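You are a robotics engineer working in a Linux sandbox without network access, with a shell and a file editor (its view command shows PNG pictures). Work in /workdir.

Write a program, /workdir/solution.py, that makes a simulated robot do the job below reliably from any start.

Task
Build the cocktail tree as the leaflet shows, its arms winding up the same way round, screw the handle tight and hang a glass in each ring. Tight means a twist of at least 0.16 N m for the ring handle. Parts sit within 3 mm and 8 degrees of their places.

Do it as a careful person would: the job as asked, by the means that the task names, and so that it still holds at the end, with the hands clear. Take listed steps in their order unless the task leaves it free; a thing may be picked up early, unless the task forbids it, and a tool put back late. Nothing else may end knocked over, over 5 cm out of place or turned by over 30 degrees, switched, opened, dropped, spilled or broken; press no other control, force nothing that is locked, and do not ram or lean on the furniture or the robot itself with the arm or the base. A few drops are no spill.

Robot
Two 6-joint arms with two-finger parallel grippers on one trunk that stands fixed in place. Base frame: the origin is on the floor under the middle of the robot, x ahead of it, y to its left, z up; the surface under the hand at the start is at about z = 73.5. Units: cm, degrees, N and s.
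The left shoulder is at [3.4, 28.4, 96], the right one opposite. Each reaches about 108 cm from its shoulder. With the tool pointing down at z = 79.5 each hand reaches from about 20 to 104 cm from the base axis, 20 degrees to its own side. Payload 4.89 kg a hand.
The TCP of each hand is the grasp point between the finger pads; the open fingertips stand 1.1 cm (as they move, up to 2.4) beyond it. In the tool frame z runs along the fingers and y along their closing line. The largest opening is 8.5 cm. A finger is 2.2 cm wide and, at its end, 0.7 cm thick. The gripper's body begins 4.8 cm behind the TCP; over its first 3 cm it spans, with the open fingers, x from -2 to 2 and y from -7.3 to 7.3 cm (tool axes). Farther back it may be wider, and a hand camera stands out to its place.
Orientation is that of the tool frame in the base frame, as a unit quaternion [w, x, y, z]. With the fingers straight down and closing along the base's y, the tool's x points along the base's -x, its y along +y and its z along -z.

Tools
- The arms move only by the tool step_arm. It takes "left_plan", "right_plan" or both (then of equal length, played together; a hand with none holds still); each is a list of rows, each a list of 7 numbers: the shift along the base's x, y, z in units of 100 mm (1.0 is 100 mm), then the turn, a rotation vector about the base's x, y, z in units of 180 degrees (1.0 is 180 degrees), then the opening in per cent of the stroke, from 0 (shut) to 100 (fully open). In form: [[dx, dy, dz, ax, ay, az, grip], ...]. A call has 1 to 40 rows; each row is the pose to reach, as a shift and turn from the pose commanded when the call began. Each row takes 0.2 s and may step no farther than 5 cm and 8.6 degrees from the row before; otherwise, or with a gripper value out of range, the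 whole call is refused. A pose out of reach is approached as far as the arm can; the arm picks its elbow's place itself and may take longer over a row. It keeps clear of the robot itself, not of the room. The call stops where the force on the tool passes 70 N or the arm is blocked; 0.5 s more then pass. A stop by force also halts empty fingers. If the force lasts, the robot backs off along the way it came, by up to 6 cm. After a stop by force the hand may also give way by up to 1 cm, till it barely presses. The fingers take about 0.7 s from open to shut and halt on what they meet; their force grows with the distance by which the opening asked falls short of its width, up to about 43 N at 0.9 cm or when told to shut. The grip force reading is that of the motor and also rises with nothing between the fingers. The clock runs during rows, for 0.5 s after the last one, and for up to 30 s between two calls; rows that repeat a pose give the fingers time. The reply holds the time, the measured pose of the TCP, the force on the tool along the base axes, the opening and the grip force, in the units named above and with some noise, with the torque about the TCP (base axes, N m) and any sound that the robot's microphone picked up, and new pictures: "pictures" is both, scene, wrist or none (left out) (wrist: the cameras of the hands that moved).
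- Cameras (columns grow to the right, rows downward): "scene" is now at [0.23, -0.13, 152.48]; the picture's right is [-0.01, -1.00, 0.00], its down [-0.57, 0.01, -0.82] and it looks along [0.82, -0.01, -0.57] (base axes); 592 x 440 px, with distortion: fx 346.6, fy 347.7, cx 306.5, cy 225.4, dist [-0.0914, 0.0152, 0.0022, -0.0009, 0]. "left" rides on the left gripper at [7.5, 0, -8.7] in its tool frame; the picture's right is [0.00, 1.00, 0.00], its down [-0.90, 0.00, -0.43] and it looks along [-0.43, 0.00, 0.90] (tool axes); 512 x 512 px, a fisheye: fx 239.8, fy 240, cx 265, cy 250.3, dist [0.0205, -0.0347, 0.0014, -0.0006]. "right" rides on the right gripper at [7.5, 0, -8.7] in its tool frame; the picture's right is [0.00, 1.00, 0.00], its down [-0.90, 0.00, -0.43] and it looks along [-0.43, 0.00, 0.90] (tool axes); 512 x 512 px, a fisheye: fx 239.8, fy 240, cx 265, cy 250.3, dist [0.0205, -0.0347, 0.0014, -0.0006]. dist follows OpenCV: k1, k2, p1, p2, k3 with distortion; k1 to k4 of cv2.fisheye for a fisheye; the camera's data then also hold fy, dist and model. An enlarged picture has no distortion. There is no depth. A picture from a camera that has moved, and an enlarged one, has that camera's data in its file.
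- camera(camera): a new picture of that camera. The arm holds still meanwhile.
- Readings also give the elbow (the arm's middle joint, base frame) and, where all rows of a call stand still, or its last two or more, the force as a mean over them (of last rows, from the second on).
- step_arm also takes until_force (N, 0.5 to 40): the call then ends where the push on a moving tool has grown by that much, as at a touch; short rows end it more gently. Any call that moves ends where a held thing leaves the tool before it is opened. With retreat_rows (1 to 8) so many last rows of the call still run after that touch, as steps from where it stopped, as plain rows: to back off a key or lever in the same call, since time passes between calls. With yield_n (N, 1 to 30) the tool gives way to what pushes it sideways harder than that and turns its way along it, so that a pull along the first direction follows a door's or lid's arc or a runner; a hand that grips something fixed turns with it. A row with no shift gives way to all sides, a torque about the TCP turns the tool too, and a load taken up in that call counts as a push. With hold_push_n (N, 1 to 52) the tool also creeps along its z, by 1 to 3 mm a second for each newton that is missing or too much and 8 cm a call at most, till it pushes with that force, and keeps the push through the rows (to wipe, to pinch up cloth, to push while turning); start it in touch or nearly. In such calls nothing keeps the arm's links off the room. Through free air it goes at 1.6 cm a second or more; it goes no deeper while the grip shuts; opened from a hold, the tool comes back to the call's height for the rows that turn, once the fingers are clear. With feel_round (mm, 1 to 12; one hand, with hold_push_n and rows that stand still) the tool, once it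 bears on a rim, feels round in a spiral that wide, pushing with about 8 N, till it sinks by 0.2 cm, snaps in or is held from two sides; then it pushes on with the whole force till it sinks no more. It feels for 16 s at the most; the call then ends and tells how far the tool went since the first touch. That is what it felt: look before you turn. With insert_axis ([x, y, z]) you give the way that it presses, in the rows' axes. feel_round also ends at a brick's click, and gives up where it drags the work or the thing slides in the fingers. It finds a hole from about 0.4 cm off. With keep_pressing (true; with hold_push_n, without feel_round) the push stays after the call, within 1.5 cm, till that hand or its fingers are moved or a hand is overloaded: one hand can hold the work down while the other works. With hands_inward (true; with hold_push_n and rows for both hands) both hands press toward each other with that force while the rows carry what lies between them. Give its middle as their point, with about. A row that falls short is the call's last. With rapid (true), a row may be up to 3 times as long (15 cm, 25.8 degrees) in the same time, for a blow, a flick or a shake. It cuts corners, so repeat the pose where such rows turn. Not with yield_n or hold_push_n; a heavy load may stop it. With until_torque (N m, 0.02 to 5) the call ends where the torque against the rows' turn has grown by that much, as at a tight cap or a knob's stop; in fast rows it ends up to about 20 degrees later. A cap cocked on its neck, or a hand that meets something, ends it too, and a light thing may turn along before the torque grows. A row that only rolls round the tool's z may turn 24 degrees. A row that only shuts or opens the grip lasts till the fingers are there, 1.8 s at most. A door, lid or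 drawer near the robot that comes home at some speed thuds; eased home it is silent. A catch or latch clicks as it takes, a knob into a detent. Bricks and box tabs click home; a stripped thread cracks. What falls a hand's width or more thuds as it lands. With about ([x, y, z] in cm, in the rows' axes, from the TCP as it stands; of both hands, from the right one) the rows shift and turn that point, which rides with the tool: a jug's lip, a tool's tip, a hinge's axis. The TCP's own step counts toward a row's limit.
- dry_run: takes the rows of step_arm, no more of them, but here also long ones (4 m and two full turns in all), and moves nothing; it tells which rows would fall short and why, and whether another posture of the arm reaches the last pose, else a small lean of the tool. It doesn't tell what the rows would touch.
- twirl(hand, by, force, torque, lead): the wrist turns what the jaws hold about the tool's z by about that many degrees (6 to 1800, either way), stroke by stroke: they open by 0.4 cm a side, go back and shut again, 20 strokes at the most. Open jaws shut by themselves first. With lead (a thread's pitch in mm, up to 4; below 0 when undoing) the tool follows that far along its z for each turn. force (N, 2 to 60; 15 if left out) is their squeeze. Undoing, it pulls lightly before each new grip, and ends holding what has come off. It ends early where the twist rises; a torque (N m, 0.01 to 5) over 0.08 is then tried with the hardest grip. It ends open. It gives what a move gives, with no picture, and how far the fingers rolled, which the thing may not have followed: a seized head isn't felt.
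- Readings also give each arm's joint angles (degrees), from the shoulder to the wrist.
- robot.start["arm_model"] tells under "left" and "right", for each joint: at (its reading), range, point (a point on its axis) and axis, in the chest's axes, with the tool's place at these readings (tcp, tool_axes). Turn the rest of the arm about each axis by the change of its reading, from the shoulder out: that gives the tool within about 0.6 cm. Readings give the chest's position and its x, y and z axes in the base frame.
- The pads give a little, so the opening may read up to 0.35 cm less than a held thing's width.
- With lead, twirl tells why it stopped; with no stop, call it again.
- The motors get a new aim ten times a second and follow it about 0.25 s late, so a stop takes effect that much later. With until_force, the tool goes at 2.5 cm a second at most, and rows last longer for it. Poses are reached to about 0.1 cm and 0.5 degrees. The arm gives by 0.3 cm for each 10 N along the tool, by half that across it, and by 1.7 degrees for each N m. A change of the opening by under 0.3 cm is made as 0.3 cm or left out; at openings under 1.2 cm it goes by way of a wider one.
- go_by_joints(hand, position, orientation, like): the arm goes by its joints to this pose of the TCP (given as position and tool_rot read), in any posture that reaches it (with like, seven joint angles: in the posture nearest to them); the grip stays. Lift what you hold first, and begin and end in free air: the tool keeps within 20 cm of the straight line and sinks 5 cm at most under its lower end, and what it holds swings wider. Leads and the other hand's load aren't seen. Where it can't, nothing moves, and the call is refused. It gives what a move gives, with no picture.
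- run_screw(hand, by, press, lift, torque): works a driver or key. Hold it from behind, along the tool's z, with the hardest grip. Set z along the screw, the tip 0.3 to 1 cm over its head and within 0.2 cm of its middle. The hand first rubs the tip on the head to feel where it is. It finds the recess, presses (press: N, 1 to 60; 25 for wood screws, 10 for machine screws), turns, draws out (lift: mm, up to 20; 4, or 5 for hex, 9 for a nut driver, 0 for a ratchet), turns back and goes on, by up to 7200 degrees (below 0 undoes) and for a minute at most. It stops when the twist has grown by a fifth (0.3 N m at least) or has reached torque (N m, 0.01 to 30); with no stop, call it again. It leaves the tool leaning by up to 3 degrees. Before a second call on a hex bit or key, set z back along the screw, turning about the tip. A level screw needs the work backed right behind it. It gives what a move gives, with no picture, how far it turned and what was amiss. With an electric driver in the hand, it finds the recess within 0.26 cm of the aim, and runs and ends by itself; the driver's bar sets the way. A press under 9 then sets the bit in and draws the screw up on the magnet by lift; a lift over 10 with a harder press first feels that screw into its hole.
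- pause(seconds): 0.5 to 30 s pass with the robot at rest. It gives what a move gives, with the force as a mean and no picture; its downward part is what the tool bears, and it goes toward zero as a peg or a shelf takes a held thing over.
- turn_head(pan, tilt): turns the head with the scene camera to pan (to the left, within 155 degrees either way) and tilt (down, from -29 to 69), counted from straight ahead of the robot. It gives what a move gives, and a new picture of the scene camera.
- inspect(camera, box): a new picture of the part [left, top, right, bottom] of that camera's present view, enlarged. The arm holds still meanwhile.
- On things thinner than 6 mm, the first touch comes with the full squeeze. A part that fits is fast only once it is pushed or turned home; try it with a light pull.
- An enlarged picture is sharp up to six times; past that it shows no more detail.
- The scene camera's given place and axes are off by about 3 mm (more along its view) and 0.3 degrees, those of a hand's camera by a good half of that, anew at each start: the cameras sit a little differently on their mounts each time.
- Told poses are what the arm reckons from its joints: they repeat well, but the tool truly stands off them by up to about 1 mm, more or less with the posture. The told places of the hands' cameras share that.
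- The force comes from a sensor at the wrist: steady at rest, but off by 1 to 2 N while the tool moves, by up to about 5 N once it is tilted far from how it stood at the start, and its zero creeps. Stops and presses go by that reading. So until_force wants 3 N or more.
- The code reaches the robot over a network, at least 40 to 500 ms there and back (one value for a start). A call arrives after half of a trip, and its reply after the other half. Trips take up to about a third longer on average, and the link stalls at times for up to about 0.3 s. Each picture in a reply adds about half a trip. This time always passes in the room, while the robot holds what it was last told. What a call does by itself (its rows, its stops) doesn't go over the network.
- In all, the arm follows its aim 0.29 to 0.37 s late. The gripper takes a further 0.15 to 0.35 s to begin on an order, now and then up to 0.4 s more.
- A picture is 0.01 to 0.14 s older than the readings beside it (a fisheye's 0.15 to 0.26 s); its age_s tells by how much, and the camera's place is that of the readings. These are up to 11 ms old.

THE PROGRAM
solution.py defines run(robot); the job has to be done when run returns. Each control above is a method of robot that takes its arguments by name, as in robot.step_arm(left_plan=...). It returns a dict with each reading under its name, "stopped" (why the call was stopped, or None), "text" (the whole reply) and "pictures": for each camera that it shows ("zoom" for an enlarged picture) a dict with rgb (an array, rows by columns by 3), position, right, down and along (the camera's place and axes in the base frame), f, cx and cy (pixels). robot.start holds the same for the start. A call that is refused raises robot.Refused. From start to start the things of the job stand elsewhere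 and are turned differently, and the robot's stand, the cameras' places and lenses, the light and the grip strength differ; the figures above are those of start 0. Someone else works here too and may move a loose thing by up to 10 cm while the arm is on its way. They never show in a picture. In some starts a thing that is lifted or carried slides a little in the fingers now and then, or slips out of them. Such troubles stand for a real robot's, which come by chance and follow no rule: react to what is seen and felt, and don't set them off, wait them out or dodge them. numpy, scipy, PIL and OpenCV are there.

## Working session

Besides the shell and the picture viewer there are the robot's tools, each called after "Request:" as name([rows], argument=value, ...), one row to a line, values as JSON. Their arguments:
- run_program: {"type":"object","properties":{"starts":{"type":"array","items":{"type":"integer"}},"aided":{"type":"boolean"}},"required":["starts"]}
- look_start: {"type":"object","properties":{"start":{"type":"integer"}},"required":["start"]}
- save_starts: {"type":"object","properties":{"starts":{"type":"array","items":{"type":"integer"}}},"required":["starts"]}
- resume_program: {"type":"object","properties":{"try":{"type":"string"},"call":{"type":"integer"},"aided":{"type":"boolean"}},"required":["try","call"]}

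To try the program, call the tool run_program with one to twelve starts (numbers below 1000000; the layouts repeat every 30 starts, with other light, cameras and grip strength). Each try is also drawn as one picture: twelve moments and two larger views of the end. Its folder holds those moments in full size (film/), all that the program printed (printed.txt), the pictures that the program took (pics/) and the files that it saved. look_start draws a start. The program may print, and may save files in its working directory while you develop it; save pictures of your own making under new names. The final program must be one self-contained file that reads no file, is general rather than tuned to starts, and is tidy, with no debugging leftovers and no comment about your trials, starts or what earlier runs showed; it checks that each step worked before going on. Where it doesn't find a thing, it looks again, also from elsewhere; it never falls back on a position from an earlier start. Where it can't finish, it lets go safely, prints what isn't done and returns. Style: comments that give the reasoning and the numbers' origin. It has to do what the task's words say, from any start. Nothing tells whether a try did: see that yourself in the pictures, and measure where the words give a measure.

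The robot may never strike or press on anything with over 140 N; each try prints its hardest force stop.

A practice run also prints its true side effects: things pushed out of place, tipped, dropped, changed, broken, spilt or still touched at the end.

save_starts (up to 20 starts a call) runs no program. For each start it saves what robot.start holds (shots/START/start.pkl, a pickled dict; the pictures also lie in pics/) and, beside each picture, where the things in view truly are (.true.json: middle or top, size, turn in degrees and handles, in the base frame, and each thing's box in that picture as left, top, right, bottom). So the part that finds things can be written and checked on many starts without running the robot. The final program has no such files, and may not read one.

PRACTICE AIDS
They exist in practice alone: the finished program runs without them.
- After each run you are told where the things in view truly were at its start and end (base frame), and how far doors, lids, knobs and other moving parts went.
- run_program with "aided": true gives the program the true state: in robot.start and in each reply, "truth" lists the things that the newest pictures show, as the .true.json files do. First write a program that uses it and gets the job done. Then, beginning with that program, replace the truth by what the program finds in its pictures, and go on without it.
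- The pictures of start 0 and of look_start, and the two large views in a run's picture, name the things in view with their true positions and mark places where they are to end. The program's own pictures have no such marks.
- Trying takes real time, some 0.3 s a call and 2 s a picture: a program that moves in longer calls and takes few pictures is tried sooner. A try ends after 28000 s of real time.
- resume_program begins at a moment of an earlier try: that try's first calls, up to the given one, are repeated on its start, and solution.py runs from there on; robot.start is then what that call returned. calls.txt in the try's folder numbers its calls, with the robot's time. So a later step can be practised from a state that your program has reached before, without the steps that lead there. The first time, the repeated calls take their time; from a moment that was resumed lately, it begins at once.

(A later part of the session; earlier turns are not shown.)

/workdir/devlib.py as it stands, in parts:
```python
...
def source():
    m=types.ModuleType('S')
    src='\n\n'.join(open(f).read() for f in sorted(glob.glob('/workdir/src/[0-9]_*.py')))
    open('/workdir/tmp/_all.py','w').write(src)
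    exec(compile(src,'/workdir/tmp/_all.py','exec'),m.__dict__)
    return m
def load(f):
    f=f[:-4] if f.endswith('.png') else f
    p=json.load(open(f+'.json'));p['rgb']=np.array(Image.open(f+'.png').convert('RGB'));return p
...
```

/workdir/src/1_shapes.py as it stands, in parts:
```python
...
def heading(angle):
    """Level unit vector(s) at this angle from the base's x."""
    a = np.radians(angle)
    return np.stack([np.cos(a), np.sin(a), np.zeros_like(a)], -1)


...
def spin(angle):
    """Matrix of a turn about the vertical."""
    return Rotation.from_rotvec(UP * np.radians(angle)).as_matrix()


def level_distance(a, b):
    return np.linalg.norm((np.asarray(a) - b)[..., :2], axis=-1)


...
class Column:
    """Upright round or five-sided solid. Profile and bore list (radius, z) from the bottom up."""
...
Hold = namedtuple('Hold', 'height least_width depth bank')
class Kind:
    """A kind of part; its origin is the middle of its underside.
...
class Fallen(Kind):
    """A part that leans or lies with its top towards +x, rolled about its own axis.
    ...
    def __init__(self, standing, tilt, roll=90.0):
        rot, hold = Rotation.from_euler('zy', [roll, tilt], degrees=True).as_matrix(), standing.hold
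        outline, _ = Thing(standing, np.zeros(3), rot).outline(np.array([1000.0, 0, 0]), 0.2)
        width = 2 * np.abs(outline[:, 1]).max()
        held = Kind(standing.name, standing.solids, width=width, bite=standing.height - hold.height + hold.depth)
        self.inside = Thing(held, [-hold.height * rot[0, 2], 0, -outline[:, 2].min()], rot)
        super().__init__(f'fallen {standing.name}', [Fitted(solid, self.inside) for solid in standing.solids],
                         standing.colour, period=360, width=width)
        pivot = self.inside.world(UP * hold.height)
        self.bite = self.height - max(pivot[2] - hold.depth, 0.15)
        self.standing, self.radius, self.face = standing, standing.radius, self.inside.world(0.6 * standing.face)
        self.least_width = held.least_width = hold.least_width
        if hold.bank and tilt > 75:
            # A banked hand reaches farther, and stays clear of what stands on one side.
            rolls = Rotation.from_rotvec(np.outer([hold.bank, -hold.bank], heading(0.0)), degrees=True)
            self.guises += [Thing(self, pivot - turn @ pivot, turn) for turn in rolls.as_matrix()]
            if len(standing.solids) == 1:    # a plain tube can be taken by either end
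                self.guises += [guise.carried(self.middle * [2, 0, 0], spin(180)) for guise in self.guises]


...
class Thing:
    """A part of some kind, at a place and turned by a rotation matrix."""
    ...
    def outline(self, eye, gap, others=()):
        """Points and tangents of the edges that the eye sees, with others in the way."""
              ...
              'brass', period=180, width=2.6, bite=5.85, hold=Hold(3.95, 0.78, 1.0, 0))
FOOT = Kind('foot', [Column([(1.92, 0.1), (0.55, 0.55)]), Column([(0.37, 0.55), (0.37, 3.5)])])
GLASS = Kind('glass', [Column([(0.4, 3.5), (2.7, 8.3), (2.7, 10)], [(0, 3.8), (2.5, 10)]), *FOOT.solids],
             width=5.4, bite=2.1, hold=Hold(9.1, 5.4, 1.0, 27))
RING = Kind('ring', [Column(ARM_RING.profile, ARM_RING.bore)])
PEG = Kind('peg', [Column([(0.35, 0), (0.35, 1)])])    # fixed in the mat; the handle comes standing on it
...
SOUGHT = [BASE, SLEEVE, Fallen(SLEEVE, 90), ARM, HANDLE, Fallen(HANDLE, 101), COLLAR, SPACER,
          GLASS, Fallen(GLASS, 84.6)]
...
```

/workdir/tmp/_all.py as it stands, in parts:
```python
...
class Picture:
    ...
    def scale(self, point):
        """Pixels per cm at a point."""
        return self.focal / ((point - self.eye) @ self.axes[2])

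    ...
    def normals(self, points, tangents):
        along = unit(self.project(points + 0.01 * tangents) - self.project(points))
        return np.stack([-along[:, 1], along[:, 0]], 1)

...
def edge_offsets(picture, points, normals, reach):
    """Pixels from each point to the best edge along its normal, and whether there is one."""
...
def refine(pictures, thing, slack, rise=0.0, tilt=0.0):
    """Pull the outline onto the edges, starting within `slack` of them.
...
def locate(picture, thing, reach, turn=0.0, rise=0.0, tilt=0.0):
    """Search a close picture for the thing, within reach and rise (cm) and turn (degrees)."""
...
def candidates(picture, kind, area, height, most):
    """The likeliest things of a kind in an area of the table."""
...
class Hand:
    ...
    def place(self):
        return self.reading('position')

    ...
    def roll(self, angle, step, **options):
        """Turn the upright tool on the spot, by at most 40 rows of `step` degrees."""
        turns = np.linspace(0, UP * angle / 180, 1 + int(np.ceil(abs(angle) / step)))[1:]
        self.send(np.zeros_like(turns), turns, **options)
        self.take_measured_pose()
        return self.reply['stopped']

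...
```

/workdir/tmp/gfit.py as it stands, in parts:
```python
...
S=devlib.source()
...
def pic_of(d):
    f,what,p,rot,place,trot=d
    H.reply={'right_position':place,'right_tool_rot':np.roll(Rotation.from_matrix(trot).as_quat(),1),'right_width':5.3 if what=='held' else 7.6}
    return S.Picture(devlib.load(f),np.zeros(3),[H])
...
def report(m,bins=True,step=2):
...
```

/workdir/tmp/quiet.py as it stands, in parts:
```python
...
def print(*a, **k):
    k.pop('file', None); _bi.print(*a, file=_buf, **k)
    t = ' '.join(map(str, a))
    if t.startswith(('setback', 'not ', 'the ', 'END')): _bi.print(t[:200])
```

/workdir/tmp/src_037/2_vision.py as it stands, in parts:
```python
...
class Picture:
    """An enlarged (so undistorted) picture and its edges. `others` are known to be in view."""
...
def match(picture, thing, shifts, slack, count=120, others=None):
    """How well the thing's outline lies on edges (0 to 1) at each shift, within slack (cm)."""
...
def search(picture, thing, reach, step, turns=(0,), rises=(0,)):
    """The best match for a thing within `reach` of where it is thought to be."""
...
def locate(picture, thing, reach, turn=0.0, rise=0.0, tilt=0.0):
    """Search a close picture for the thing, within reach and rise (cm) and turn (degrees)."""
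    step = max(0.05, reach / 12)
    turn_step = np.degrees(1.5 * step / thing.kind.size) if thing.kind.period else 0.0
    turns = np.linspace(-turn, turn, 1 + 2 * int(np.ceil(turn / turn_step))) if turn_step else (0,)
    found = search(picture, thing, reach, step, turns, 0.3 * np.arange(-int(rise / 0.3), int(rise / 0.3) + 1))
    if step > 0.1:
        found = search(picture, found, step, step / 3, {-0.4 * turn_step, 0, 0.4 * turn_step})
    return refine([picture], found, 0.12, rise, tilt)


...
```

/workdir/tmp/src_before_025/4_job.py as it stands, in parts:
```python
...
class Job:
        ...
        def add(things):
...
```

```bash
cd /workdir && cat > tmp/gfit2.py <<'EOF'
import sys; sys.path.insert(0,'/workdir/tmp')
from gfit import *
B=[(0,3.8),(2.51,10)]
report(([(1.92,0),(1.92,0.12),(0.58,0.5),(0.36,1.0),(0.36,3.42),(2.48,7.7),(2.72,8.6),(2.7,10)],B))
report(([(1.92,0),(1.92,0.12),(0.58,0.5),(0.36,1.0),(0.36,3.45),(2.68,8.1),(2.7,10)],B))
EOF
python3 tmp/gfit2.py | cut -c1-110
```

```text
stand score min/10%/med [0.12 0.75 0.83] shift med [ 0.05 -0.07 -0.13] mad [0.21 0.12 0.18] tilt med 0.0
held score min/10%/med [0.57 0.63 0.77] shift med [ 0.08  0.08 -0.13] mad [0.09 0.11 0.16] tilt med 0.8
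z -0.1-0.1 n5365 found 0.96 dr med 0.007  ls(dr,dz) 0.011 0.024
z 0.1-0.3 n4044 found 0.93 dr med -0.003  ls(dr,dz) 0.008 -0.036
z 0.3-1.0 n563 found 0.93 dr med 0.008  ls(dr,dz) -0.015 0.036
z 1.0-2.0 n1406 found 0.97 dr med 0.001  ls(dr,dz) -0.005 0.161
z 2.0-3.0 n1452 found 0.98 dr med 0.004  ls(dr,dz) -0.005 -0.000
z 3.0-3.5 n625 found 0.98 dr med 0.007  ls(dr,dz) -0.002 -0.007
z 3.5-4.5 n1152 found 0.99 dr med -0.024  ls(dr,dz) 40.005 80.809
z 4.5-5.5 n1152 found 0.97 dr med -0.023  ls(dr,dz) 23.707 47.915
z 5.5-6.5 n1152 found 0.98 dr med -0.017  ls(dr,dz) 8.048 16.303
z 6.5-7.2 n768 found 0.99 dr med -0.023  ls(dr,dz) -7.260 -14.592
z 7.2-7.7 n1226 found 0.98 dr med -0.013  ls(dr,dz) 0.097 0.256
z 7.7-8.2 n1203 found 0.98 dr med -0.001  ls(dr,dz) 0.054 0.149
z 8.2-8.7 n1610 found 0.98 dr med 0.002  ls(dr,dz) -0.015 -0.136
z 8.7-9.3 n720 found 0.98 dr med -0.003  ls(dr,dz) -14.965 1046.540
z 9.3-9.9 n851 found 0.99 dr med 0.004  ls(dr,dz) 10.844 -758.873
z 9.9-11.0 n11296 found 0.94 dr med 0.000  ls(dr,dz) 0.001 -0.002
z 9.9-11.0 n10760 found 0.92 dr med 0.004  ls(dr,dz) 0.008 0.007
stand score min/10%/med [0.11 0.77 0.85] shift med [ 0.04 -0.07 -0.09] mad [0.21 0.12 0.14] tilt med 0.0
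held score min/10%/med [0.53 0.63 0.77] shift med [ 0.08  0.08 -0.14] mad [0.09 0.11 0.16] tilt med 0.8
z -0.1-0.1 n5358 found 0.96 dr med 0.007  ls(dr,dz) 0.012 0.025
z 0.1-0.3 n4040 found 0.94 dr med -0.002  ls(dr,dz) 0.007 -0.031
z 0.3-1.0 n569 found 0.93 dr med 0.013  ls(dr,dz) -0.006 0.022
z 1.0-2.0 n1402 found 0.97 dr med 0.000  ls(dr,dz) -0.005 0.124
z 2.0-3.0 n1314 found 0.98 dr med 0.004  ls(dr,dz) -0.005 0.000
z 3.0-3.5 n629 found 0.98 dr med 0.007  ls(dr,dz) 0.002 0.018
z 3.5-4.5 n1280 found 0.99 dr med -0.013  ls(dr,dz) 60.027 120.328
z 4.5-5.5 n1152 found 0.98 dr med -0.017  ls(dr,dz) 24.340 48.828
z 5.5-6.5 n1152 found 0.97 dr med -0.012  ls(dr,dz) 1.805 3.665
z 6.5-7.2 n896 found 0.99 dr med -0.019  ls(dr,dz) 3.505 7.085
z 7.2-7.7 n512 found 0.99 dr med -0.025  ls(dr,dz) 21.019 42.183
z 7.7-8.2 n2793 found 0.97 dr med -0.013  ls(dr,dz) 0.005 0.061
z 8.2-8.7 n655 found 0.99 dr med 0.015  ls(dr,dz) -42.032 -3991.930
z 8.7-9.3 n641 found 0.98 dr med 0.014  ls(dr,dz) -9.506 -902.963
z 9.3-9.9 n960 found 0.98 dr med 0.008  ls(dr,dz) 9.147 868.538
z 9.9-11.0 n11301 found 0.94 dr med 0.000  ls(dr,dz) 0.001 -0.003
z 9.9-11.0 n10757 found 0.92 dr med 0.005  ls(dr,dz) 0.009 0.006
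```

```bash
cd /workdir && python3 - <<'EOF'
p='src/1_shapes.py'
s=open(p).read()
old=s[s.index("FOOT = Kind('foot'"):s.index("RING = Kind('ring', [")]
new="""GLASS_PROFILE = (1.93, 0), (1.93, 0.1), (0.58, 0.5), (0.36, 1), (0.36, 3.48), (2.71, 8.2), (2.7, 10)
GLASS = Kind('glass', [Column(GLASS_PROFILE, [(0, 3.8), (2.51, 10)], smooth=True)],
             width=5.4, bite=2.1, hold=Hold(9.1, 5.4, 1.0, 27))
FOOT = Kind('foot', [Column(GLASS_PROFILE[:5], smooth=True)])
"""
s=s.replace(old,new)
old="            if len(standing.solids) == 1:    # a plain tube can be taken by either end"
new="            if len(standing.solids[0].profile) == 2:    # a plain tube can be taken by either end"
assert old in s; s=s.replace(old,new)
open(p,'w').write(s)
EOF
cat > tmp/gfit3.py <<'EOF'
import sys,time; sys.path.insert(0,'/workdir/tmp')
from gfit import *
def tipped(t,v):
    rot=Rotation.from_rotvec(v,degrees=True).as_matrix()@t.rot
    return S.Thing(t.kind,t.middle-rot@t.kind.middle,rot)
def one(d):
    pic=pic_of(d); t0=time.time()
    a=S.locate(pic,S.Thing(S.GLASS,d[2],d[3]),1.1,6,0.6,3)
    t1=time.time()
    b=[S.refine([pic],S.refine([pic],tipped(a,v),0.3,0.6,3),0.12,0.6,3) for v in [np.zeros(3),*6*S.heading(np.arange(0,360,90.))]]
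    return a,b,t1-t0,time.time()-t1
def pack(d):
    a,b,t0,t1=one(d); f=lambda t:np.r_[t.score,t.place-d[2],t.tilt]
    return f(a),np.array([f(x) for x in b]),t0,t1
if __name__=='__main__':
    sub=[d for d in D if d[1]=='held']
    with Pool(2) as P: r=P.map(pack,sub)
    print('time',np.mean([x[2:] for x in r],0),'plain score pct',np.percentile([x[0][0] for x in r],[0,10,50]))
    for d,(a,b,_,_) in zip(sub,r):
        k=b[:,0].argmax()
        if b[k,0]-a[0]>0.03 or a[0]<0.6 or a[4]>2: print(d[0][5:16],d[0][-8:-5],a,'|',k,b[k],b[:,0])
EOF
python3 tmp/gfit3.py
```

```text
time [0.09 0.29] plain score pct [0.47 0.64 0.78]
036_start57 450 [ 0.69  0.23 -0.35 -0.23  0.76] | 0 [ 0.79  0.21 -0.29 -0.1   0.92] [0.79 0.58 0.46 0.47 0.4 ]
036_start58 437 [ 0.58 -0.27 -0.23  0.26  0.81] | 0 [ 0.58 -0.27 -0.22  0.26  0.82] [0.58 0.5  0.54 0.47 0.39]
036_start60 448 [ 0.67  0.36 -0.17 -0.35  0.16] | 0 [ 0.78  0.18 -0.06 -0.11  0.  ] [0.78 0.46 0.5  0.43 0.49]
036_start61 528 [ 0.79  0.44 -0.03 -0.33  0.49] | 0 [ 0.82  0.51 -0.03 -0.34  0.54] [0.82 0.82 0.61 0.74 0.57]
037_start63 393 [ 0.69  0.02  0.1  -0.07  0.75] | 0 [ 0.75  0.02  0.11 -0.06  0.83] [0.75 0.46 0.46 0.47 0.39]
037_start63 528 [0.74 0.05 0.37 0.07 0.91] | 0 [ 0.79 -0.03  0.24  0.08  0.81] [0.79 0.57 0.5  0.7  0.45]
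037_start64 431 [ 0.64  0.27 -0.5  -0.26  0.65] | 0 [ 0.7   0.28 -0.38 -0.18  1.29] [0.7  0.68 0.39 0.43 0.46]
037_start66 444 [ 0.64  0.24  0.19 -0.21  0.47] | 0 [ 0.7   0.11  0.13 -0.16  0.18] [0.7  0.45 0.44 0.47 0.43]
037_start66 479 [ 0.72  0.35 -0.43 -0.    0.57] | 0 [ 0.79  0.33 -0.4   0.08  0.58] [0.79 0.6  0.47 0.53 0.42]
037_start67 440 [ 0.52  0.24  0.7  -0.56  0.88] | 1 [ 0.79  0.26  0.72 -0.52  4.11] [0.71 0.79 0.54 0.64 0.5 ]
037_start67 447 [ 0.66  0.1   0.45 -0.58  1.59] | 0 [ 0.74  0.18  0.56 -0.49  3.44] [0.74 0.58 0.35 0.48 0.55]
037_start67 454 [ 0.65  0.09  0.43 -0.63  0.93] | 0 [ 0.74  0.17  0.55 -0.53  2.51] [0.74 0.63 0.34 0.53 0.46]
037_start67 462 [ 0.47  0.05  0.02 -0.25  0.81] | 0 [ 0.51  0.05 -0.08 -0.13  2.59] [0.51 0.41 0.5  0.39 0.38]
037_start67 470 [ 0.54  0.09  0.07 -0.64  1.13] | 0 [ 0.54  0.13  0.17 -0.72  1.46] [0.54 0.49 0.5  0.45 0.33]
037_start67 497 [ 0.78 -0.13  0.22 -0.34  1.3 ] | 0 [ 0.82 -0.17  0.17 -0.32  1.38] [0.82 0.49 0.65 0.64 0.42]
037_start67 515 [ 0.61  0.22 -0.56 -0.28  0.7 ] | 0 [ 0.83  0.21 -0.47 -0.16  1.2 ] [0.83 0.67 0.41 0.45 0.41]
037_start68 429 [ 0.65  0.26 -0.18 -0.31  0.65] | 0 [ 0.72  0.2  -0.13 -0.2   0.38] [0.72 0.61 0.44 0.47 0.54]
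037_start69 394 [ 0.68  0.    0.08 -0.32  0.  ] | 0 [ 0.82  0.03  0.06 -0.45  0.  ] [0.82 0.41 0.43 0.36 0.48]
037_start70 416 [ 0.65 -0.13  0.05  0.25  0.97] | 1 [0.72 0.01 0.31 0.18 1.16] [0.68 0.72 0.62 0.62 0.58]
037_start70 452 [0.61 0.23 0.07 0.01 1.01] | 0 [0.73 0.19 0.14 0.14 1.59] [0.73 0.48 0.5  0.42 0.42]
037_start72 395 [ 0.77 -0.16  0.08  0.13  1.08] | 0 [ 0.8  -0.19  0.1   0.14  1.22] [0.8  0.47 0.57 0.49 0.41]
037_start72 431 [ 0.64  0.17 -0.56 -0.32  0.68] | 0 [ 0.68  0.16 -0.56 -0.29  0.67] [0.68 0.6  0.43 0.41 0.33]
```

```bash
cd /workdir && python3 - <<'EOF'
p='src/2_vision.py'
s=open(p).read()
old="""    return refine([picture], found, 0.12, rise, tilt)
"""
new="""    found = refine([picture], found, 0.12, rise, tilt)
    # The search knows nothing of tilt, so a tilted outline starts far off; pull for as long as it gains.
    while tilt:
        nearer = refine([picture], refine([picture], found, 0.3, rise, tilt), 0.12, rise, tilt)
        if nearer.score < found.score + 0.02:
            break
        found = nearer
    return found
"""
assert s.count(old)==1; s=s.replace(old,new)
open(p,'w').write(s)
EOF
cat >> devlib.py <<'EOF'


def zoom_of_call(d):
    fs=sorted(glob.glob(d+'/pics/*_zoom.json'),key=lambda f:int(f.split('/')[-1].split('_')[0]))
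    cs=[int(l.split()[0]) for l in open(d+'/calls.txt') if l.strip().endswith('inspect')]
    return dict(zip(cs,[f[:-5] for f in fs]))
EOF
cat > tmp/gfit4.py <<'EOF'
import sys,time,re; sys.path.insert(0,'/workdir/tmp')
from gfit import *
K={k.name:k for k in (S.HUB,S.SPACER,S.SLEEVE,S.COLLAR,S.HANDLE)}
items=[]
for d in sorted(glob.glob('runs/036_start*')):
    Z=devlib.zoom_of_call(d); L=open(d+'/log.txt').read().split('\n')
    for a,b in zip(L,L[1:]):
        m=re.match(r'\s+c(\d+) SEE (.*?) \[(.*?)\] yaw (\S+)',a)
        if m and 'LOAD' in b and m[2] in K: items.append((Z[int(m[1])],m[2],np.array(m[3].split(),float),float(m[4])))
def one(it):
    f,k,p,yaw=it; shot=devlib.load(f)
    A=np.array([shot[a] for a in('right','down','along')]); rot=A.T@H.camera_axes; place=np.array(shot['position'])-rot@H.camera_place
    H.reply={'right_position':place,'right_tool_rot':np.roll(Rotation.from_matrix(rot).as_quat(),1),'right_width':K[k].width or 3.2}
    pic=S.Picture(shot,np.zeros(3),[H]); t=S.Thing(K[k],p,S.spin(yaw))
    found=S.search(pic,t,0.6,0.09,(0,),(-.3,0,.3)); a=S.refine([pic],found,0.12,0.6,3); b=S.locate(pic,t,1.1,6,0.6,3)
    return np.r_[a.score,b.score,a.tilt,b.tilt,b.place-a.place]
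if __name__=='__main__':
    with Pool(2) as P: r=np.array(P.map(one,items))
    for k in K:
        x=r[[it[1]==k for it in items]]
        print(k,len(x),'score',np.percentile(x[:,0],[0,50]),np.percentile(x[:,1],[0,50]),'tilt med/max',np.percentile(x[:,2],[50,100]),np.percentile(x[:,3],[50,100]),'max shift',abs(x[:,4:]).max(0))
EOF
python3 tmp/gfit4.py
cat > tmp/gfalse.py <<'EOF'
import sys,time,re; sys.path.insert(0,'/workdir/tmp')
from gfit import *
FG=S.SOUGHT[-1]
fs=[]
seen=set()
for f in sorted(glob.glob('runs/037_start63/pics/*_zoom.json')):
    p=json.load(open(f)); e=np.array(p['position'])
    if abs(e[2]-119)<2 and p['f']>850:
        A=np.array([p[a] for a in('right','down','along')]); ray=A.T@[(256-p['cx'])/p['f'],(256-p['cy'])/p['f'],1]
        key=tuple(np.round((e+ray*(77.1-e[2])/ray[2])[:2]/2))
        if key not in seen: seen.add(key); fs.append((f[:-5],e,ray))
def one(a):
    f,e,ray=a; pic=S.Picture(devlib.load(f)); out=[]
    g=S.Thing(S.GLASS,e+ray*(79.4-e[2])/ray[2]-[0,0,5]); out.append(S.locate(pic,g,2,0,0.9,4).score)
    mid=e+ray*(77.1-e[2])/ray[2]
    c=max((S.search(pic,S.Thing(FG,mid-S.spin(y)@FG.middle,S.spin(y)),1.5,0.3) for y in range(0,360,8)),key=lambda t:t.score)
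    t=S.locate(pic,c,2,6,0.9,4); out.append(t.score)
    return f.split('/')[-1][:-5],mid[:2].round(),np.round(out,2),round(t.tilt,1)
if __name__=='__main__':
    with Pool(2) as P: r=P.map(one,fs)
    print(len(r))
    for x in sorted(r,key=lambda x:-x[2].max())[:12]: print(*x)
EOF
python3 tmp/gfalse.py
```

```text
hub 30 score [0.75 0.86] [0.75 0.86] tilt med/max [0.49 3.59] [0.5  3.59] max shift [0.   0.   0.01]
short spacer 24 score [0.74 0.82] [0.76 0.83] tilt med/max [0.65 2.03] [0.78 2.91] max shift [0.02 0.02 0.01]
long sleeve 6 score [0.87 0.89] [0.87 0.89] tilt med/max [0.46 0.69] [0.46 0.69] max shift [0. 0. 0.]
top collar 6 score [0.77 0.79] [0.77 0.8 ] tilt med/max [0.4  0.98] [0.37 1.76] max shift [0.01 0.   0.01]
ring handle 10 score [0.75 0.83] [0.76 0.82] tilt med/max [0.59 1.1 ] [0.59 1.24] max shift [0.01 0.01 0.03]
54
1017 [ 92. -29.] [0.23 0.72] 5.6
1388 [ 92. -29.] [0.31 0.68] 5.6
853 [103.  29.] [0.36 0.6 ] 0.6
1019 [107. -42.] [0.18 0.58] 2.3
908 [104.  33.] [0.35 0.58] 0.5
1012 [103.  29.] [0.32 0.57] 0.1
1008 [101.  32.] [0.27 0.56] 0.8
1014 [105.  35.] [0.29 0.56] 0.2
1030 [105.  33.] [0.31 0.56] 0.5
1032 [101.  34.] [0.29 0.56] 0.4
1175 [100.  30.] [0.27 0.55] 0.2
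1145 [101.  34.] [0.26 0.53] 0.9
```

```bash
cd /workdir && ls tmp/x*.py; grep -h "SEE" runs/035_start54/log.txt | sed -n '14,60p' | cut -c1-130 | head -30; for s in 53 54 55 56; do grep -c SEE runs/035_start$s/log.txt; done
```

```text
tmp/x.py
tmp/x1.py
tmp/x2.py
tmp/x3.py
tmp/x4.py
tmp/x5.py
tmp/x6.py
tmp/x_glass.py
  c54 SEE hub [87.57 37.57 74.44] yaw 89.8 tilt 0.0 score 0.94 moved [-0.25 -0.55 -0.  ] -0.2 truth-err 
  c55 SEE hub [78.62 37.54 74.44] yaw 90.1 tilt 0.0 score 0.94 moved [-0.08 -0.52 -0.  ] 0.2 truth-err 
  c56 SEE hub [90.68 22.63 74.44] yaw 90.0 tilt 0.0 score 0.92 moved [-0.19 -0.33  0.  ] 0.1 truth-err 
  c57 SEE hub [81.69 22.57 74.44] yaw 90.2 tilt 0.0 score 0.94 moved [-0.07 -0.34  0.  ] 0.4 truth-err 
  c58 SEE hub [72.71 22.52 74.44] yaw 90.3 tilt 0.0 score 0.88 moved [ 0.06 -0.34  0.  ] 0.3 truth-err 
  c59 SEE ring handle [69.57 43.46 74.44] yaw 90.0 tilt 0.0 score 0.92 moved [ 0.03 -0.56  0.  ] -0.5 truth-err 
  c60 SEE top collar [ 90.27 -10.9   74.44] yaw -0.0 tilt 0.0 score 0.91 moved [-0.11  0.08  0.  ] -0.0 truth-err 
  c61 SEE short spacer [ 82.74 -10.42  74.44] yaw 0.0 tilt 0.0 score 0.98 moved [-0.07  0.09 -0.  ] 0.0 truth-err 
  c62 SEE short spacer [82.73 -3.92 74.44] yaw 0.0 tilt 0.0 score 0.96 moved [-0.05  0.05 -0.  ] 0.0 truth-err 
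  c63 SEE short spacer [75.71 -3.95 74.44] yaw 0.0 tilt 0.0 score 0.88 moved [ 0.02  0.04 -0.  ] 0.0 truth-err 
  c64 SEE short spacer [ 75.74 -10.43  74.44] yaw 0.0 tilt 0.0 score 0.93 moved [ 0.01  0.1  -0.  ] 0.0 truth-err 
  c65 SEE glass [ 90.77 -17.92  74.44] yaw 0.0 tilt 0.0 score 0.78 moved [-0.36  0.2   0.  ] 0.0 truth-err 
  c66 SEE glass [ 90.77 -27.93  74.44] yaw -0.0 tilt 0.0 score 0.73 moved [-0.27  0.25 -0.  ] -0.0 truth-err 
  c67 SEE glass [ 72.23 -22.96  74.44] yaw -0.0 tilt 0.0 score 0.89 moved [-0.13  0.21 -0.  ] -0.0 truth-err 
  c68 SEE glass [ 81.24 -18.43  74.44] yaw 0.0 tilt 0.0 score 0.84 moved [-0.21  0.21  0.  ] -0.0 truth-err 
  c69 SEE glass [ 81.24 -28.45  74.44] yaw 0.0 tilt 0.0 score 0.83 moved [-0.21  0.31 -0.  ] -0.0 truth-err 
  c76 SEE fallen long sleeve [102.41 -41.    74.54] yaw -90.8 tilt 0.8 score 0.45 moved [ 2.41 -0.97  0.09] 6.6 truth-err 
  c78 SEE fallen ring handle [90.63 31.45 74.03] yaw 125.4 tilt 0.5 score 0.30 moved [ 0.88  0.21 -0.41] -1.7 truth-err 
  c79 SEE top collar [105.9   17.9   74.12] yaw 0.0 tilt 0.9 score 0.31 moved [ 2.09  1.77 -0.33] 0.0 truth-err 
  c80 SEE fallen glass [105.87  18.99  75.42] yaw -143.2 tilt 0.5 score 0.29 moved [1.51 2.11 0.98] 0.9 truth-err 
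  c97 SEE long sleeve [100.9  -27.78  73.46] yaw -0.0 tilt 2.9 score 0.33 moved [ 1.08  0.03 -0.98] -0.0 truth-err 
  c98 SEE long sleeve [79.29 -5.27 74.44] yaw 0.0 tilt 0.0 score 0.19 moved [-0.03 -1.11 -0.  ] 0.0 truth-err 
  c99 SEE long sleeve [ 79.28 -10.94  74.44] yaw 0.0 tilt 0.0 score 0.22 moved [-0.2   0.06  0.  ] 0.0 truth-err 
  c100 SEE fallen long sleeve [102.44 -31.51  75.32] yaw -49.9 tilt 1.0 score 0.28 moved [-0.46  0.19  0.88] 2.1 truth-err 
  c101 SEE fallen long sleeve [ 82.44 -42.96  75.29] yaw -174.4 tilt 0.7 score 0.11 moved [ 1.18 -1.    0.85] -7.6 truth-err 
  c102 SEE fallen long sleeve [86.5  45.03 75.  ] yaw 92.1 tilt 0.4 score 0.30 moved [-0.6   1.28  0.56] -3.9 truth-err 
  c103 SEE fallen long sleeve [ 98.87 -26.9   73.18] yaw 158.0 tilt 0.5 score 0.29 moved [-0.7   0.24 -1.27] 5.4 truth-err 
  c104 SEE fallen long sleeve [102.76 -27.11  73.9 ] yaw 100.9 tilt 0.1 score 0.29 moved [-0.08  1.74 -0.54] -3.7 truth-err 
  c105 SEE fallen long sleeve [103.41 -45.89  73.94] yaw 51.5 tilt 0.7 score 0.16 moved [ 1.66  1.91 -0.51] 13.5 truth-err 
  c106 SEE fallen long sleeve [57.06 46.32 74.04] yaw -0.4 tilt 5.0 score 0.62 moved [-0.19 -0.04 -0.4 ] -0.3 truth-err 
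82
68
79
90
```

```bash
cd /workdir && cat > tmp/gsecond.py <<'EOF'
import sys,time,re; sys.path.insert(0,'/workdir/tmp')
from gfit import *
import gfalse
K={k.name:k for k in (*S.SOUGHT,S.HUB)}
TRUE={'hub':[[90.8,22.5],[81.8,22.5],[72.8,22.5],[87.8,37.5],[78.8,37.5]],'ring handle':[[69.7,43.5]],'top collar':[[90.3,-11]],'long sleeve':[[90.3,-4.5]],
'short spacer':[[82.8,-4],[75.8,-4],[75.8,-10.5],[82.8,-10.5]],'glass':[[90.8,-18],[90.8,-28],[81.3,-18.5],[81.3,-28.5],[72.3,-23]],'fallen glass':[[88.8,-29.6]]}
items=[]
for d in sorted(glob.glob('runs/035_start*')):
    Z=devlib.zoom_of_call(d)
    for a in open(d+'/log.txt'):
        m=re.match(r'\s+c(\d+) SEE (.*?) \[(.*?)\] yaw (\S+) tilt \S+ score (\S+) moved \[(.*?)\] (\S+)',a)
        if m and m[2] in K and abs(json.load(open(Z[int(m[1])]+'.json'))['position'][2]-112)<9 and json.load(open(Z[int(m[1])]+'.json'))['position'][0]<64:
            items.append((Z[int(m[1])],m[2],np.array(m[3].split(),float)-np.array(m[6].split(),float),float(m[4])-float(m[7])))
def scores(pic,t):
    return t.score,S.match(pic,t,np.zeros((1,3)),0.04,200)[0]
def label(t): return any(np.linalg.norm(t.place[:2]-p)<1 for p in TRUE.get(t.kind.name,[]))
def one(it):
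    f,k,p,yaw=it; pic=S.Picture(devlib.load(f))
    t=S.locate(pic,S.Thing(K[k],p,S.spin(yaw)),2,6,0.9,4)
    return k,label(t),t.place.round(1),np.array(scores(pic,t)),f
def two(a):
    f,e,ray=a; pic=S.Picture(devlib.load(f)); FG=S.SOUGHT[-1]
    mid=e+ray*(77.1-e[2])/ray[2]
    c=max((S.search(pic,S.Thing(FG,mid-S.spin(y)@FG.middle,S.spin(y)),1.5,0.3) for y in range(0,360,8)),key=lambda t:t.score)
    t=S.locate(pic,c,2,6,0.9,4)
    return FG.name,label(t),t.place.round(1),np.array(scores(pic,t)),f
if __name__=='__main__':
    extra=[]
    for n in (422,441,456,460):
        f='runs/037_start63/pics/%d_zoom'%n; extra.append((f,'fallen glass',np.array([88.2,-29.5,74.4]),-162))
    with Pool(2) as P: r=P.map(one,items+extra)+P.map(two,gfalse.fs)
    for k in K:
        T=np.array([x[3] for x in r if x[0]==k and x[1]]); F=[x for x in r if x[0]==k and not x[1]]
        print('%-20s true n%d min %s | false n%d'%(k,len(T),T.min(0) if len(T) else '',len(F)),[(tuple(x[2][:2].astype(int).tolist()),*x[3].round(2).tolist()) for x in sorted(F,key=lambda x:-x[3][0])[:4]],'max2 %.2f'%max([x[3][1] for x in F]+[0]))
EOF
python3 tmp/gsecond.py
```

```text
base                 true n0 min  | false n0 [] max2 0.00
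long sleeve          true n4 min [0.95 0.7 ] | false n7 [((80, -4), 0.45, 0.43), ((80, -4), 0.44, 0.41), ((80, -4), 0.43, 0.43), ((79, -4), 0.4, 0.41)] max2 0.43
fallen long sleeve   true n0 min  | false n33 [((57, 45), 0.69, 0.49), ((57, 45), 0.68, 0.5), ((57, 45), 0.64, 0.49), ((57, 46), 0.64, 0.48)] max2 0.50
ring arm             true n0 min  | false n0 [] max2 0.00
ring handle          true n4 min [0.83 0.65] | false n7 [((69, 42), 0.44, 0.48), ((90, 23), 0.34, 0.34), ((86, 37), 0.33, 0.36), ((86, 37), 0.32, 0.37)] max2 0.48
fallen ring handle   true n0 min  | false n3 [((89, 31), 0.31, 0.38), ((103, -29), 0.23, 0.24), ((103, -29), 0.23, 0.24)] max2 0.38
top collar           true n4 min [0.87 0.67] | false n19 [((103, 39), 0.68, 0.55), ((76, 44), 0.66, 0.45), ((105, 32), 0.62, 0.56), ((76, 44), 0.61, 0.48)] max2 0.56
short spacer         true n15 min [0.83 0.59] | false n10 [((75, 4), 0.91, 0.64), ((80, 38), 0.43, 0.47), ((100, -27), 0.39, 0.29), ((100, -27), 0.34, 0.27)] max2 0.64
glass                true n36 min [0.8  0.54] | false n30 [((107, 17), 0.38, 0.36), ((106, 46), 0.37, 0.4), ((107, 17), 0.36, 0.4), ((105, -27), 0.35, 0.33)] max2 0.40
fallen glass         true n5 min [0.66 0.39] | false n115 [((69, -15), 0.82, 0.64), ((69, -15), 0.81, 0.65), ((70, -15), 0.8, 0.65), ((70, -15), 0.74, 0.63)] max2 0.65
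hub                  true n26 min [0.87 0.67] | false n1 [((107, -35), 0.48, 0.34)] max2 0.34
```

```bash
cd /workdir && python3 - <<'EOF'
s=open('tmp/gsecond.py').read()
s=s.replace("""    return t.score,S.match(pic,t,np.zeros((1,3)),0.04,200)[0]""","""    ring=S.heading(np.arange(0,360,45.))
    m=S.match(pic,t,np.vstack([np.zeros(3),0.6*ring]),0.03,200)
    sc=pic.scale(t.middle); pts,tan=t.outline(pic.eye,max(0.06,6/sc)); n=pic.normals(pts,tan); null=[]
    for v in ring:
        off,found=S.edge_offsets(pic,pts+0.6*v,n,2.5); null.append((found&(abs(off)<1.5)).mean())
    return t.score,m[0]-m[1:].mean(),t.score-np.mean(null)""")
s=s.replace("'fallen glass':[[88.8,-29.6]]}","'fallen glass':[[88.8,-29.6],[70,-15.4],[69.5,-15]]}\nTRUE['short spacer'].append([75.7,4.5])")
s=s.replace("key=lambda x:-x[3][0])[:4]],'max2 %.2f'%max([x[3][1] for x in F]+[0]))","key=lambda x:-x[3][2])[:3]],'max',np.max([x[3] for x in F]+[np.zeros(3)],0))")
open('tmp/gsecond.py','w').write(s)
EOF
python3 tmp/gsecond.py
```

```text
base                 true n0 min  | false n0 [] max [0. 0. 0.]
long sleeve          true n4 min [0.95 0.41 0.73] | false n7 [((80, -4), 0.44, 0.19, 0.28), ((80, -4), 0.45, 0.19, 0.28), ((80, -4), 0.43, 0.19, 0.27)] max [0.45 0.19 0.28]
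fallen long sleeve   true n0 min  | false n33 [((57, 45), 0.68, 0.32, 0.46), ((57, 45), 0.69, 0.28, 0.43), ((57, 45), 0.64, 0.3, 0.41)] max [0.69 0.32 0.46]
ring arm             true n0 min  | false n0 [] max [0. 0. 0.]
ring handle          true n4 min [0.83 0.31 0.55] | false n7 [((90, 23), 0.34, 0.17, 0.22), ((86, 37), 0.33, 0.18, 0.21), ((86, 37), 0.32, 0.19, 0.2)] max [0.44 0.19 0.22]
fallen ring handle   true n0 min  | false n3 [((89, 31), 0.31, 0.13, 0.14), ((103, -29), 0.23, 0.08, 0.1), ((103, -29), 0.23, 0.08, 0.09)] max [0.31 0.13 0.14]
top collar           true n4 min [0.87 0.45 0.73] | false n19 [((76, 44), 0.66, 0.13, 0.38), ((103, 39), 0.68, 0.18, 0.38), ((76, 44), 0.61, 0.18, 0.38)] max [0.68 0.21 0.38]
short spacer         true n16 min [0.83 0.25 0.59] | false n9 [((80, 38), 0.43, 0.21, 0.27), ((100, -27), 0.39, 0.1, 0.22), ((100, -27), 0.34, 0.07, 0.17)] max [0.43 0.21 0.27]
glass                true n36 min [0.8  0.32 0.6 ] | false n30 [((106, 46), 0.37, 0.17, 0.19), ((101, -27), 0.3, 0.09, 0.16), ((101, -28), 0.31, 0.1, 0.16)] max [0.38 0.17 0.19]
fallen glass         true n9 min [0.66 0.14 0.45] | false n111 [((87, -29), 0.66, 0.1, 0.62), ((110, -37), 0.58, 0.29, 0.51), ((101, 37), 0.58, 0.29, 0.44)] max [0.66 0.3  0.62]
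hub                  true n26 min [0.87 0.44 0.67] | false n1 [((107, -35), 0.48, 0.11, 0.23)] max [0.48 0.11 0.23]
```

```bash
cd /workdir && grep -h "SEE fallen" runs/03[0-4]_*/log.txt runs/036_*/log.txt 2>/dev/null | cut -c1-125 | head -20
cat > tmp/gwide.py <<'EOF'
import sys,time,re; sys.path.insert(0,'/workdir/tmp')
from gfit import *
SP=np.array([[90.8,-18,74.4],[90.8,-28,74.4],[81.3,-18.5,74.4],[81.3,-28.5,74.4],[72.3,-23,74.4]])
OLD=S.Kind('glass',[S.Column([(0.4,3.5),(2.7,8.3),(2.7,10)],[(0,3.8),(2.5,10)]),S.Column([(1.92,0.1),(0.55,0.55)]),S.Column([(0.37,0.55),(0.37,3.5)])],width=5.4,bite=2.1,hold=S.GLASS.hold)
def one(d):
    Z=devlib.zoom_of_call(d); fs=list(Z.values())[:4]; out=[]
    for K in (OLD,S.GLASS):
        T={};F=[0];FF=[0]
        FK=S.Fallen(K,84.6)
        for f in fs:
            pic=S.Picture(devlib.load(f))
            for t in S.candidates(pic,K,S.WORKSPACE,74.0,7):
                k=S.level_distance(SP,t.place).argmin()
                if S.level_distance(SP[k],t.place)<2: T[k]=max(T.get(k,0),t.score)
                else: F.append(t.score)
        out.append([len(T),min(T.values()),np.median(list(T.values())),max(F)])
    return d[-2:],np.array(out).ravel()
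if __name__=='__main__':
    with Pool(2) as P: r=P.map(one,sorted(glob.glob('runs/03[267]_start*')))
    for x in r: print(*x)
    print(np.mean([x[1] for x in r],0))
EOF
time python3 tmp/gwide.py
```

```text
  c274 SEE fallen ring handle [69.42 44.23 74.5 ] yaw 119.6 tilt 0.9 score 0.67 moved [ 0.09 -0.34  0.13] 0.2 truth-err 
  c288 SEE fallen ring handle [72.16 36.54 74.61] yaw -119.1 tilt 0.9 score 0.68 moved [-0.05 -0.35  0.23] -0.7 truth-err 
  c313 SEE fallen ring handle [72.56 36.99 73.81] yaw -63.1 tilt 1.6 score 0.37 moved [ 0.28 -0.79 -0.39] 1.9 truth-err 
  c324 SEE fallen ring handle [72.54 38.03 73.8 ] yaw 77.3 tilt 0.2 score 0.57 moved [ 0.09  0.23 -0.31] -0.6 truth-err 
  c72 SEE fallen long sleeve [95.04 -3.75 74.2 ] yaw -2.5 tilt 0.4 score 0.95 moved [-0.02  0.06 -0.17] 0.2 truth-err 
  c85 SEE fallen long sleeve [72.28  2.38 74.18] yaw -60.7 tilt 0.9 score 0.90 moved [ 0.1  -0.06 -0.2 ] -0.1 truth-err 
  c407 SEE fallen glass [ 68.61 -31.9   74.36] yaw -166.5 tilt 0.8 score 0.74 moved [ 0.01  0.23 -0.04] 0.2 truth-err 
  c126 SEE fallen long sleeve [83.33 -8.25 74.13] yaw -155.6 tilt 0.2 score 0.22 moved [ 1.19 -0.87 -0.2 ] 0.1 truth-err 
  c137 SEE fallen long sleeve [88.05 -6.09 73.67] yaw -155.6 tilt 2.5 score 0.97 moved [-0.2   0.11 -0.26] -2.0 truth-err 
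  c151 SEE fallen long sleeve [72.38  2.83 74.05] yaw -59.8 tilt 3.0 score 0.77 moved [ 0.39 -0.28 -0.28] -3.0 truth-err 
  c84 SEE fallen glass [77.24 -8.35 74.4 ] yaw 78.1 tilt 0.6 score 0.70 moved [ 0.12 -0.02 -0.08] -1.5 truth-err 
  c121 SEE fallen long sleeve [94.73 -5.14 74.34] yaw 0.5 tilt 1.1 score 0.90 moved [ 0.09 -0.13 -0.14] 0.2 truth-err 
  c333 SEE fallen glass [101.26  18.68  74.24] yaw -149.5 tilt 0.3 score 0.27 moved [ 1.85  1.55 -0.2 ] -5.8 truth-err 
  c335 SEE fallen glass [102.87  19.41  75.28] yaw 171.8 tilt 0.2 score 0.29 moved [ 1.01 -1.28  0.84] -5.8 truth-err 
  c337 SEE fallen glass [ 92.57 -24.52  74.41] yaw -38.6 tilt 1.3 score 0.76 moved [-0.08  0.08 -0.02] 0.4 truth-err 
  c412 SEE fallen glass [ 92.61 -24.46  74.3 ] yaw -38.6 tilt 0.5 score 0.74 moved [-0.03  0.13 -0.14] -0.0 truth-err 
  c426 SEE fallen glass [ 83.45 -23.43  74.35] yaw 62.6 tilt 0.4 score 0.83 moved [ 0.13  0.19 -0.09] 0.1 truth-err 
  c404 SEE fallen glass [ 92.15 -23.17  74.76] yaw 25.4 tilt 0.2 score 0.73 moved [-0.07  0.08  0.27] -0.8 truth-err 
  c444 SEE fallen glass [ 92.32 -23.18  74.05] yaw 25.9 tilt 1.0 score 0.65 moved [ 0.08  0.07 -0.45] -0.0 truth-err 
  c457 SEE fallen glass [ 87.42 -19.59  74.28] yaw 119.0 tilt 0.0 score 0.86 moved [ 0.08 -0.08 -0.21] -0.2 truth-err 
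45 [5.   0.59 0.59 0.46 5.   0.65 0.67 0.45]
46 [5.   0.57 0.57 0.45 5.   0.62 0.64 0.44]
47 [5.   0.59 0.61 0.44 5.   0.64 0.65 0.44]
48 [3.   0.57 0.59 0.6  3.   0.63 0.66 0.66]
49 [5.   0.52 0.54 0.43 5.   0.58 0.61 0.42]
50 [5.   0.58 0.61 0.44 5.   0.63 0.67 0.47]
51 [5.   0.56 0.58 0.44 5.   0.63 0.64 0.43]
52 [5.   0.56 0.57 0.44 5.   0.61 0.63 0.42]
57 [5.   0.58 0.6  0.44 5.   0.64 0.66 0.46]
58 [3.   0.57 0.57 0.6  3.   0.62 0.63 0.65]
59 [5.   0.55 0.58 0.43 5.   0.6  0.63 0.43]
60 [5.   0.59 0.59 0.45 5.   0.64 0.65 0.47]
61 [5.   0.56 0.57 0.44 5.   0.62 0.62 0.44]
62 [5.   0.59 0.61 0.44 5.   0.64 0.67 0.46]
63 [5.   0.56 0.57 0.46 5.   0.6  0.6  0.47]
64 [5.   0.57 0.57 0.43 5.   0.62 0.63 0.46]
65 [4.   0.58 0.59 0.6  4.   0.65 0.65 0.64]
66 [5.   0.6  0.62 0.45 5.   0.65 0.67 0.47]
67 [5.   0.56 0.58 0.43 5.   0.61 0.62 0.45]
68 [5.   0.58 0.61 0.45 5.   0.64 0.67 0.45]
69 [5.   0.53 0.54 0.39 5.   0.59 0.61 0.42]
70 [5.   0.56 0.56 0.43 5.   0.62 0.62 0.43]
71 [5.   0.55 0.56 0.42 5.   0.59 0.61 0.46]
72 [5.   0.55 0.58 0.44 5.   0.61 0.62 0.45]
[4.79 0.57 0.58 0.46 4.79 0.62 0.64 0.47]
real	0m42.239s
user	1m22.106s
sys	0m1.100s
```

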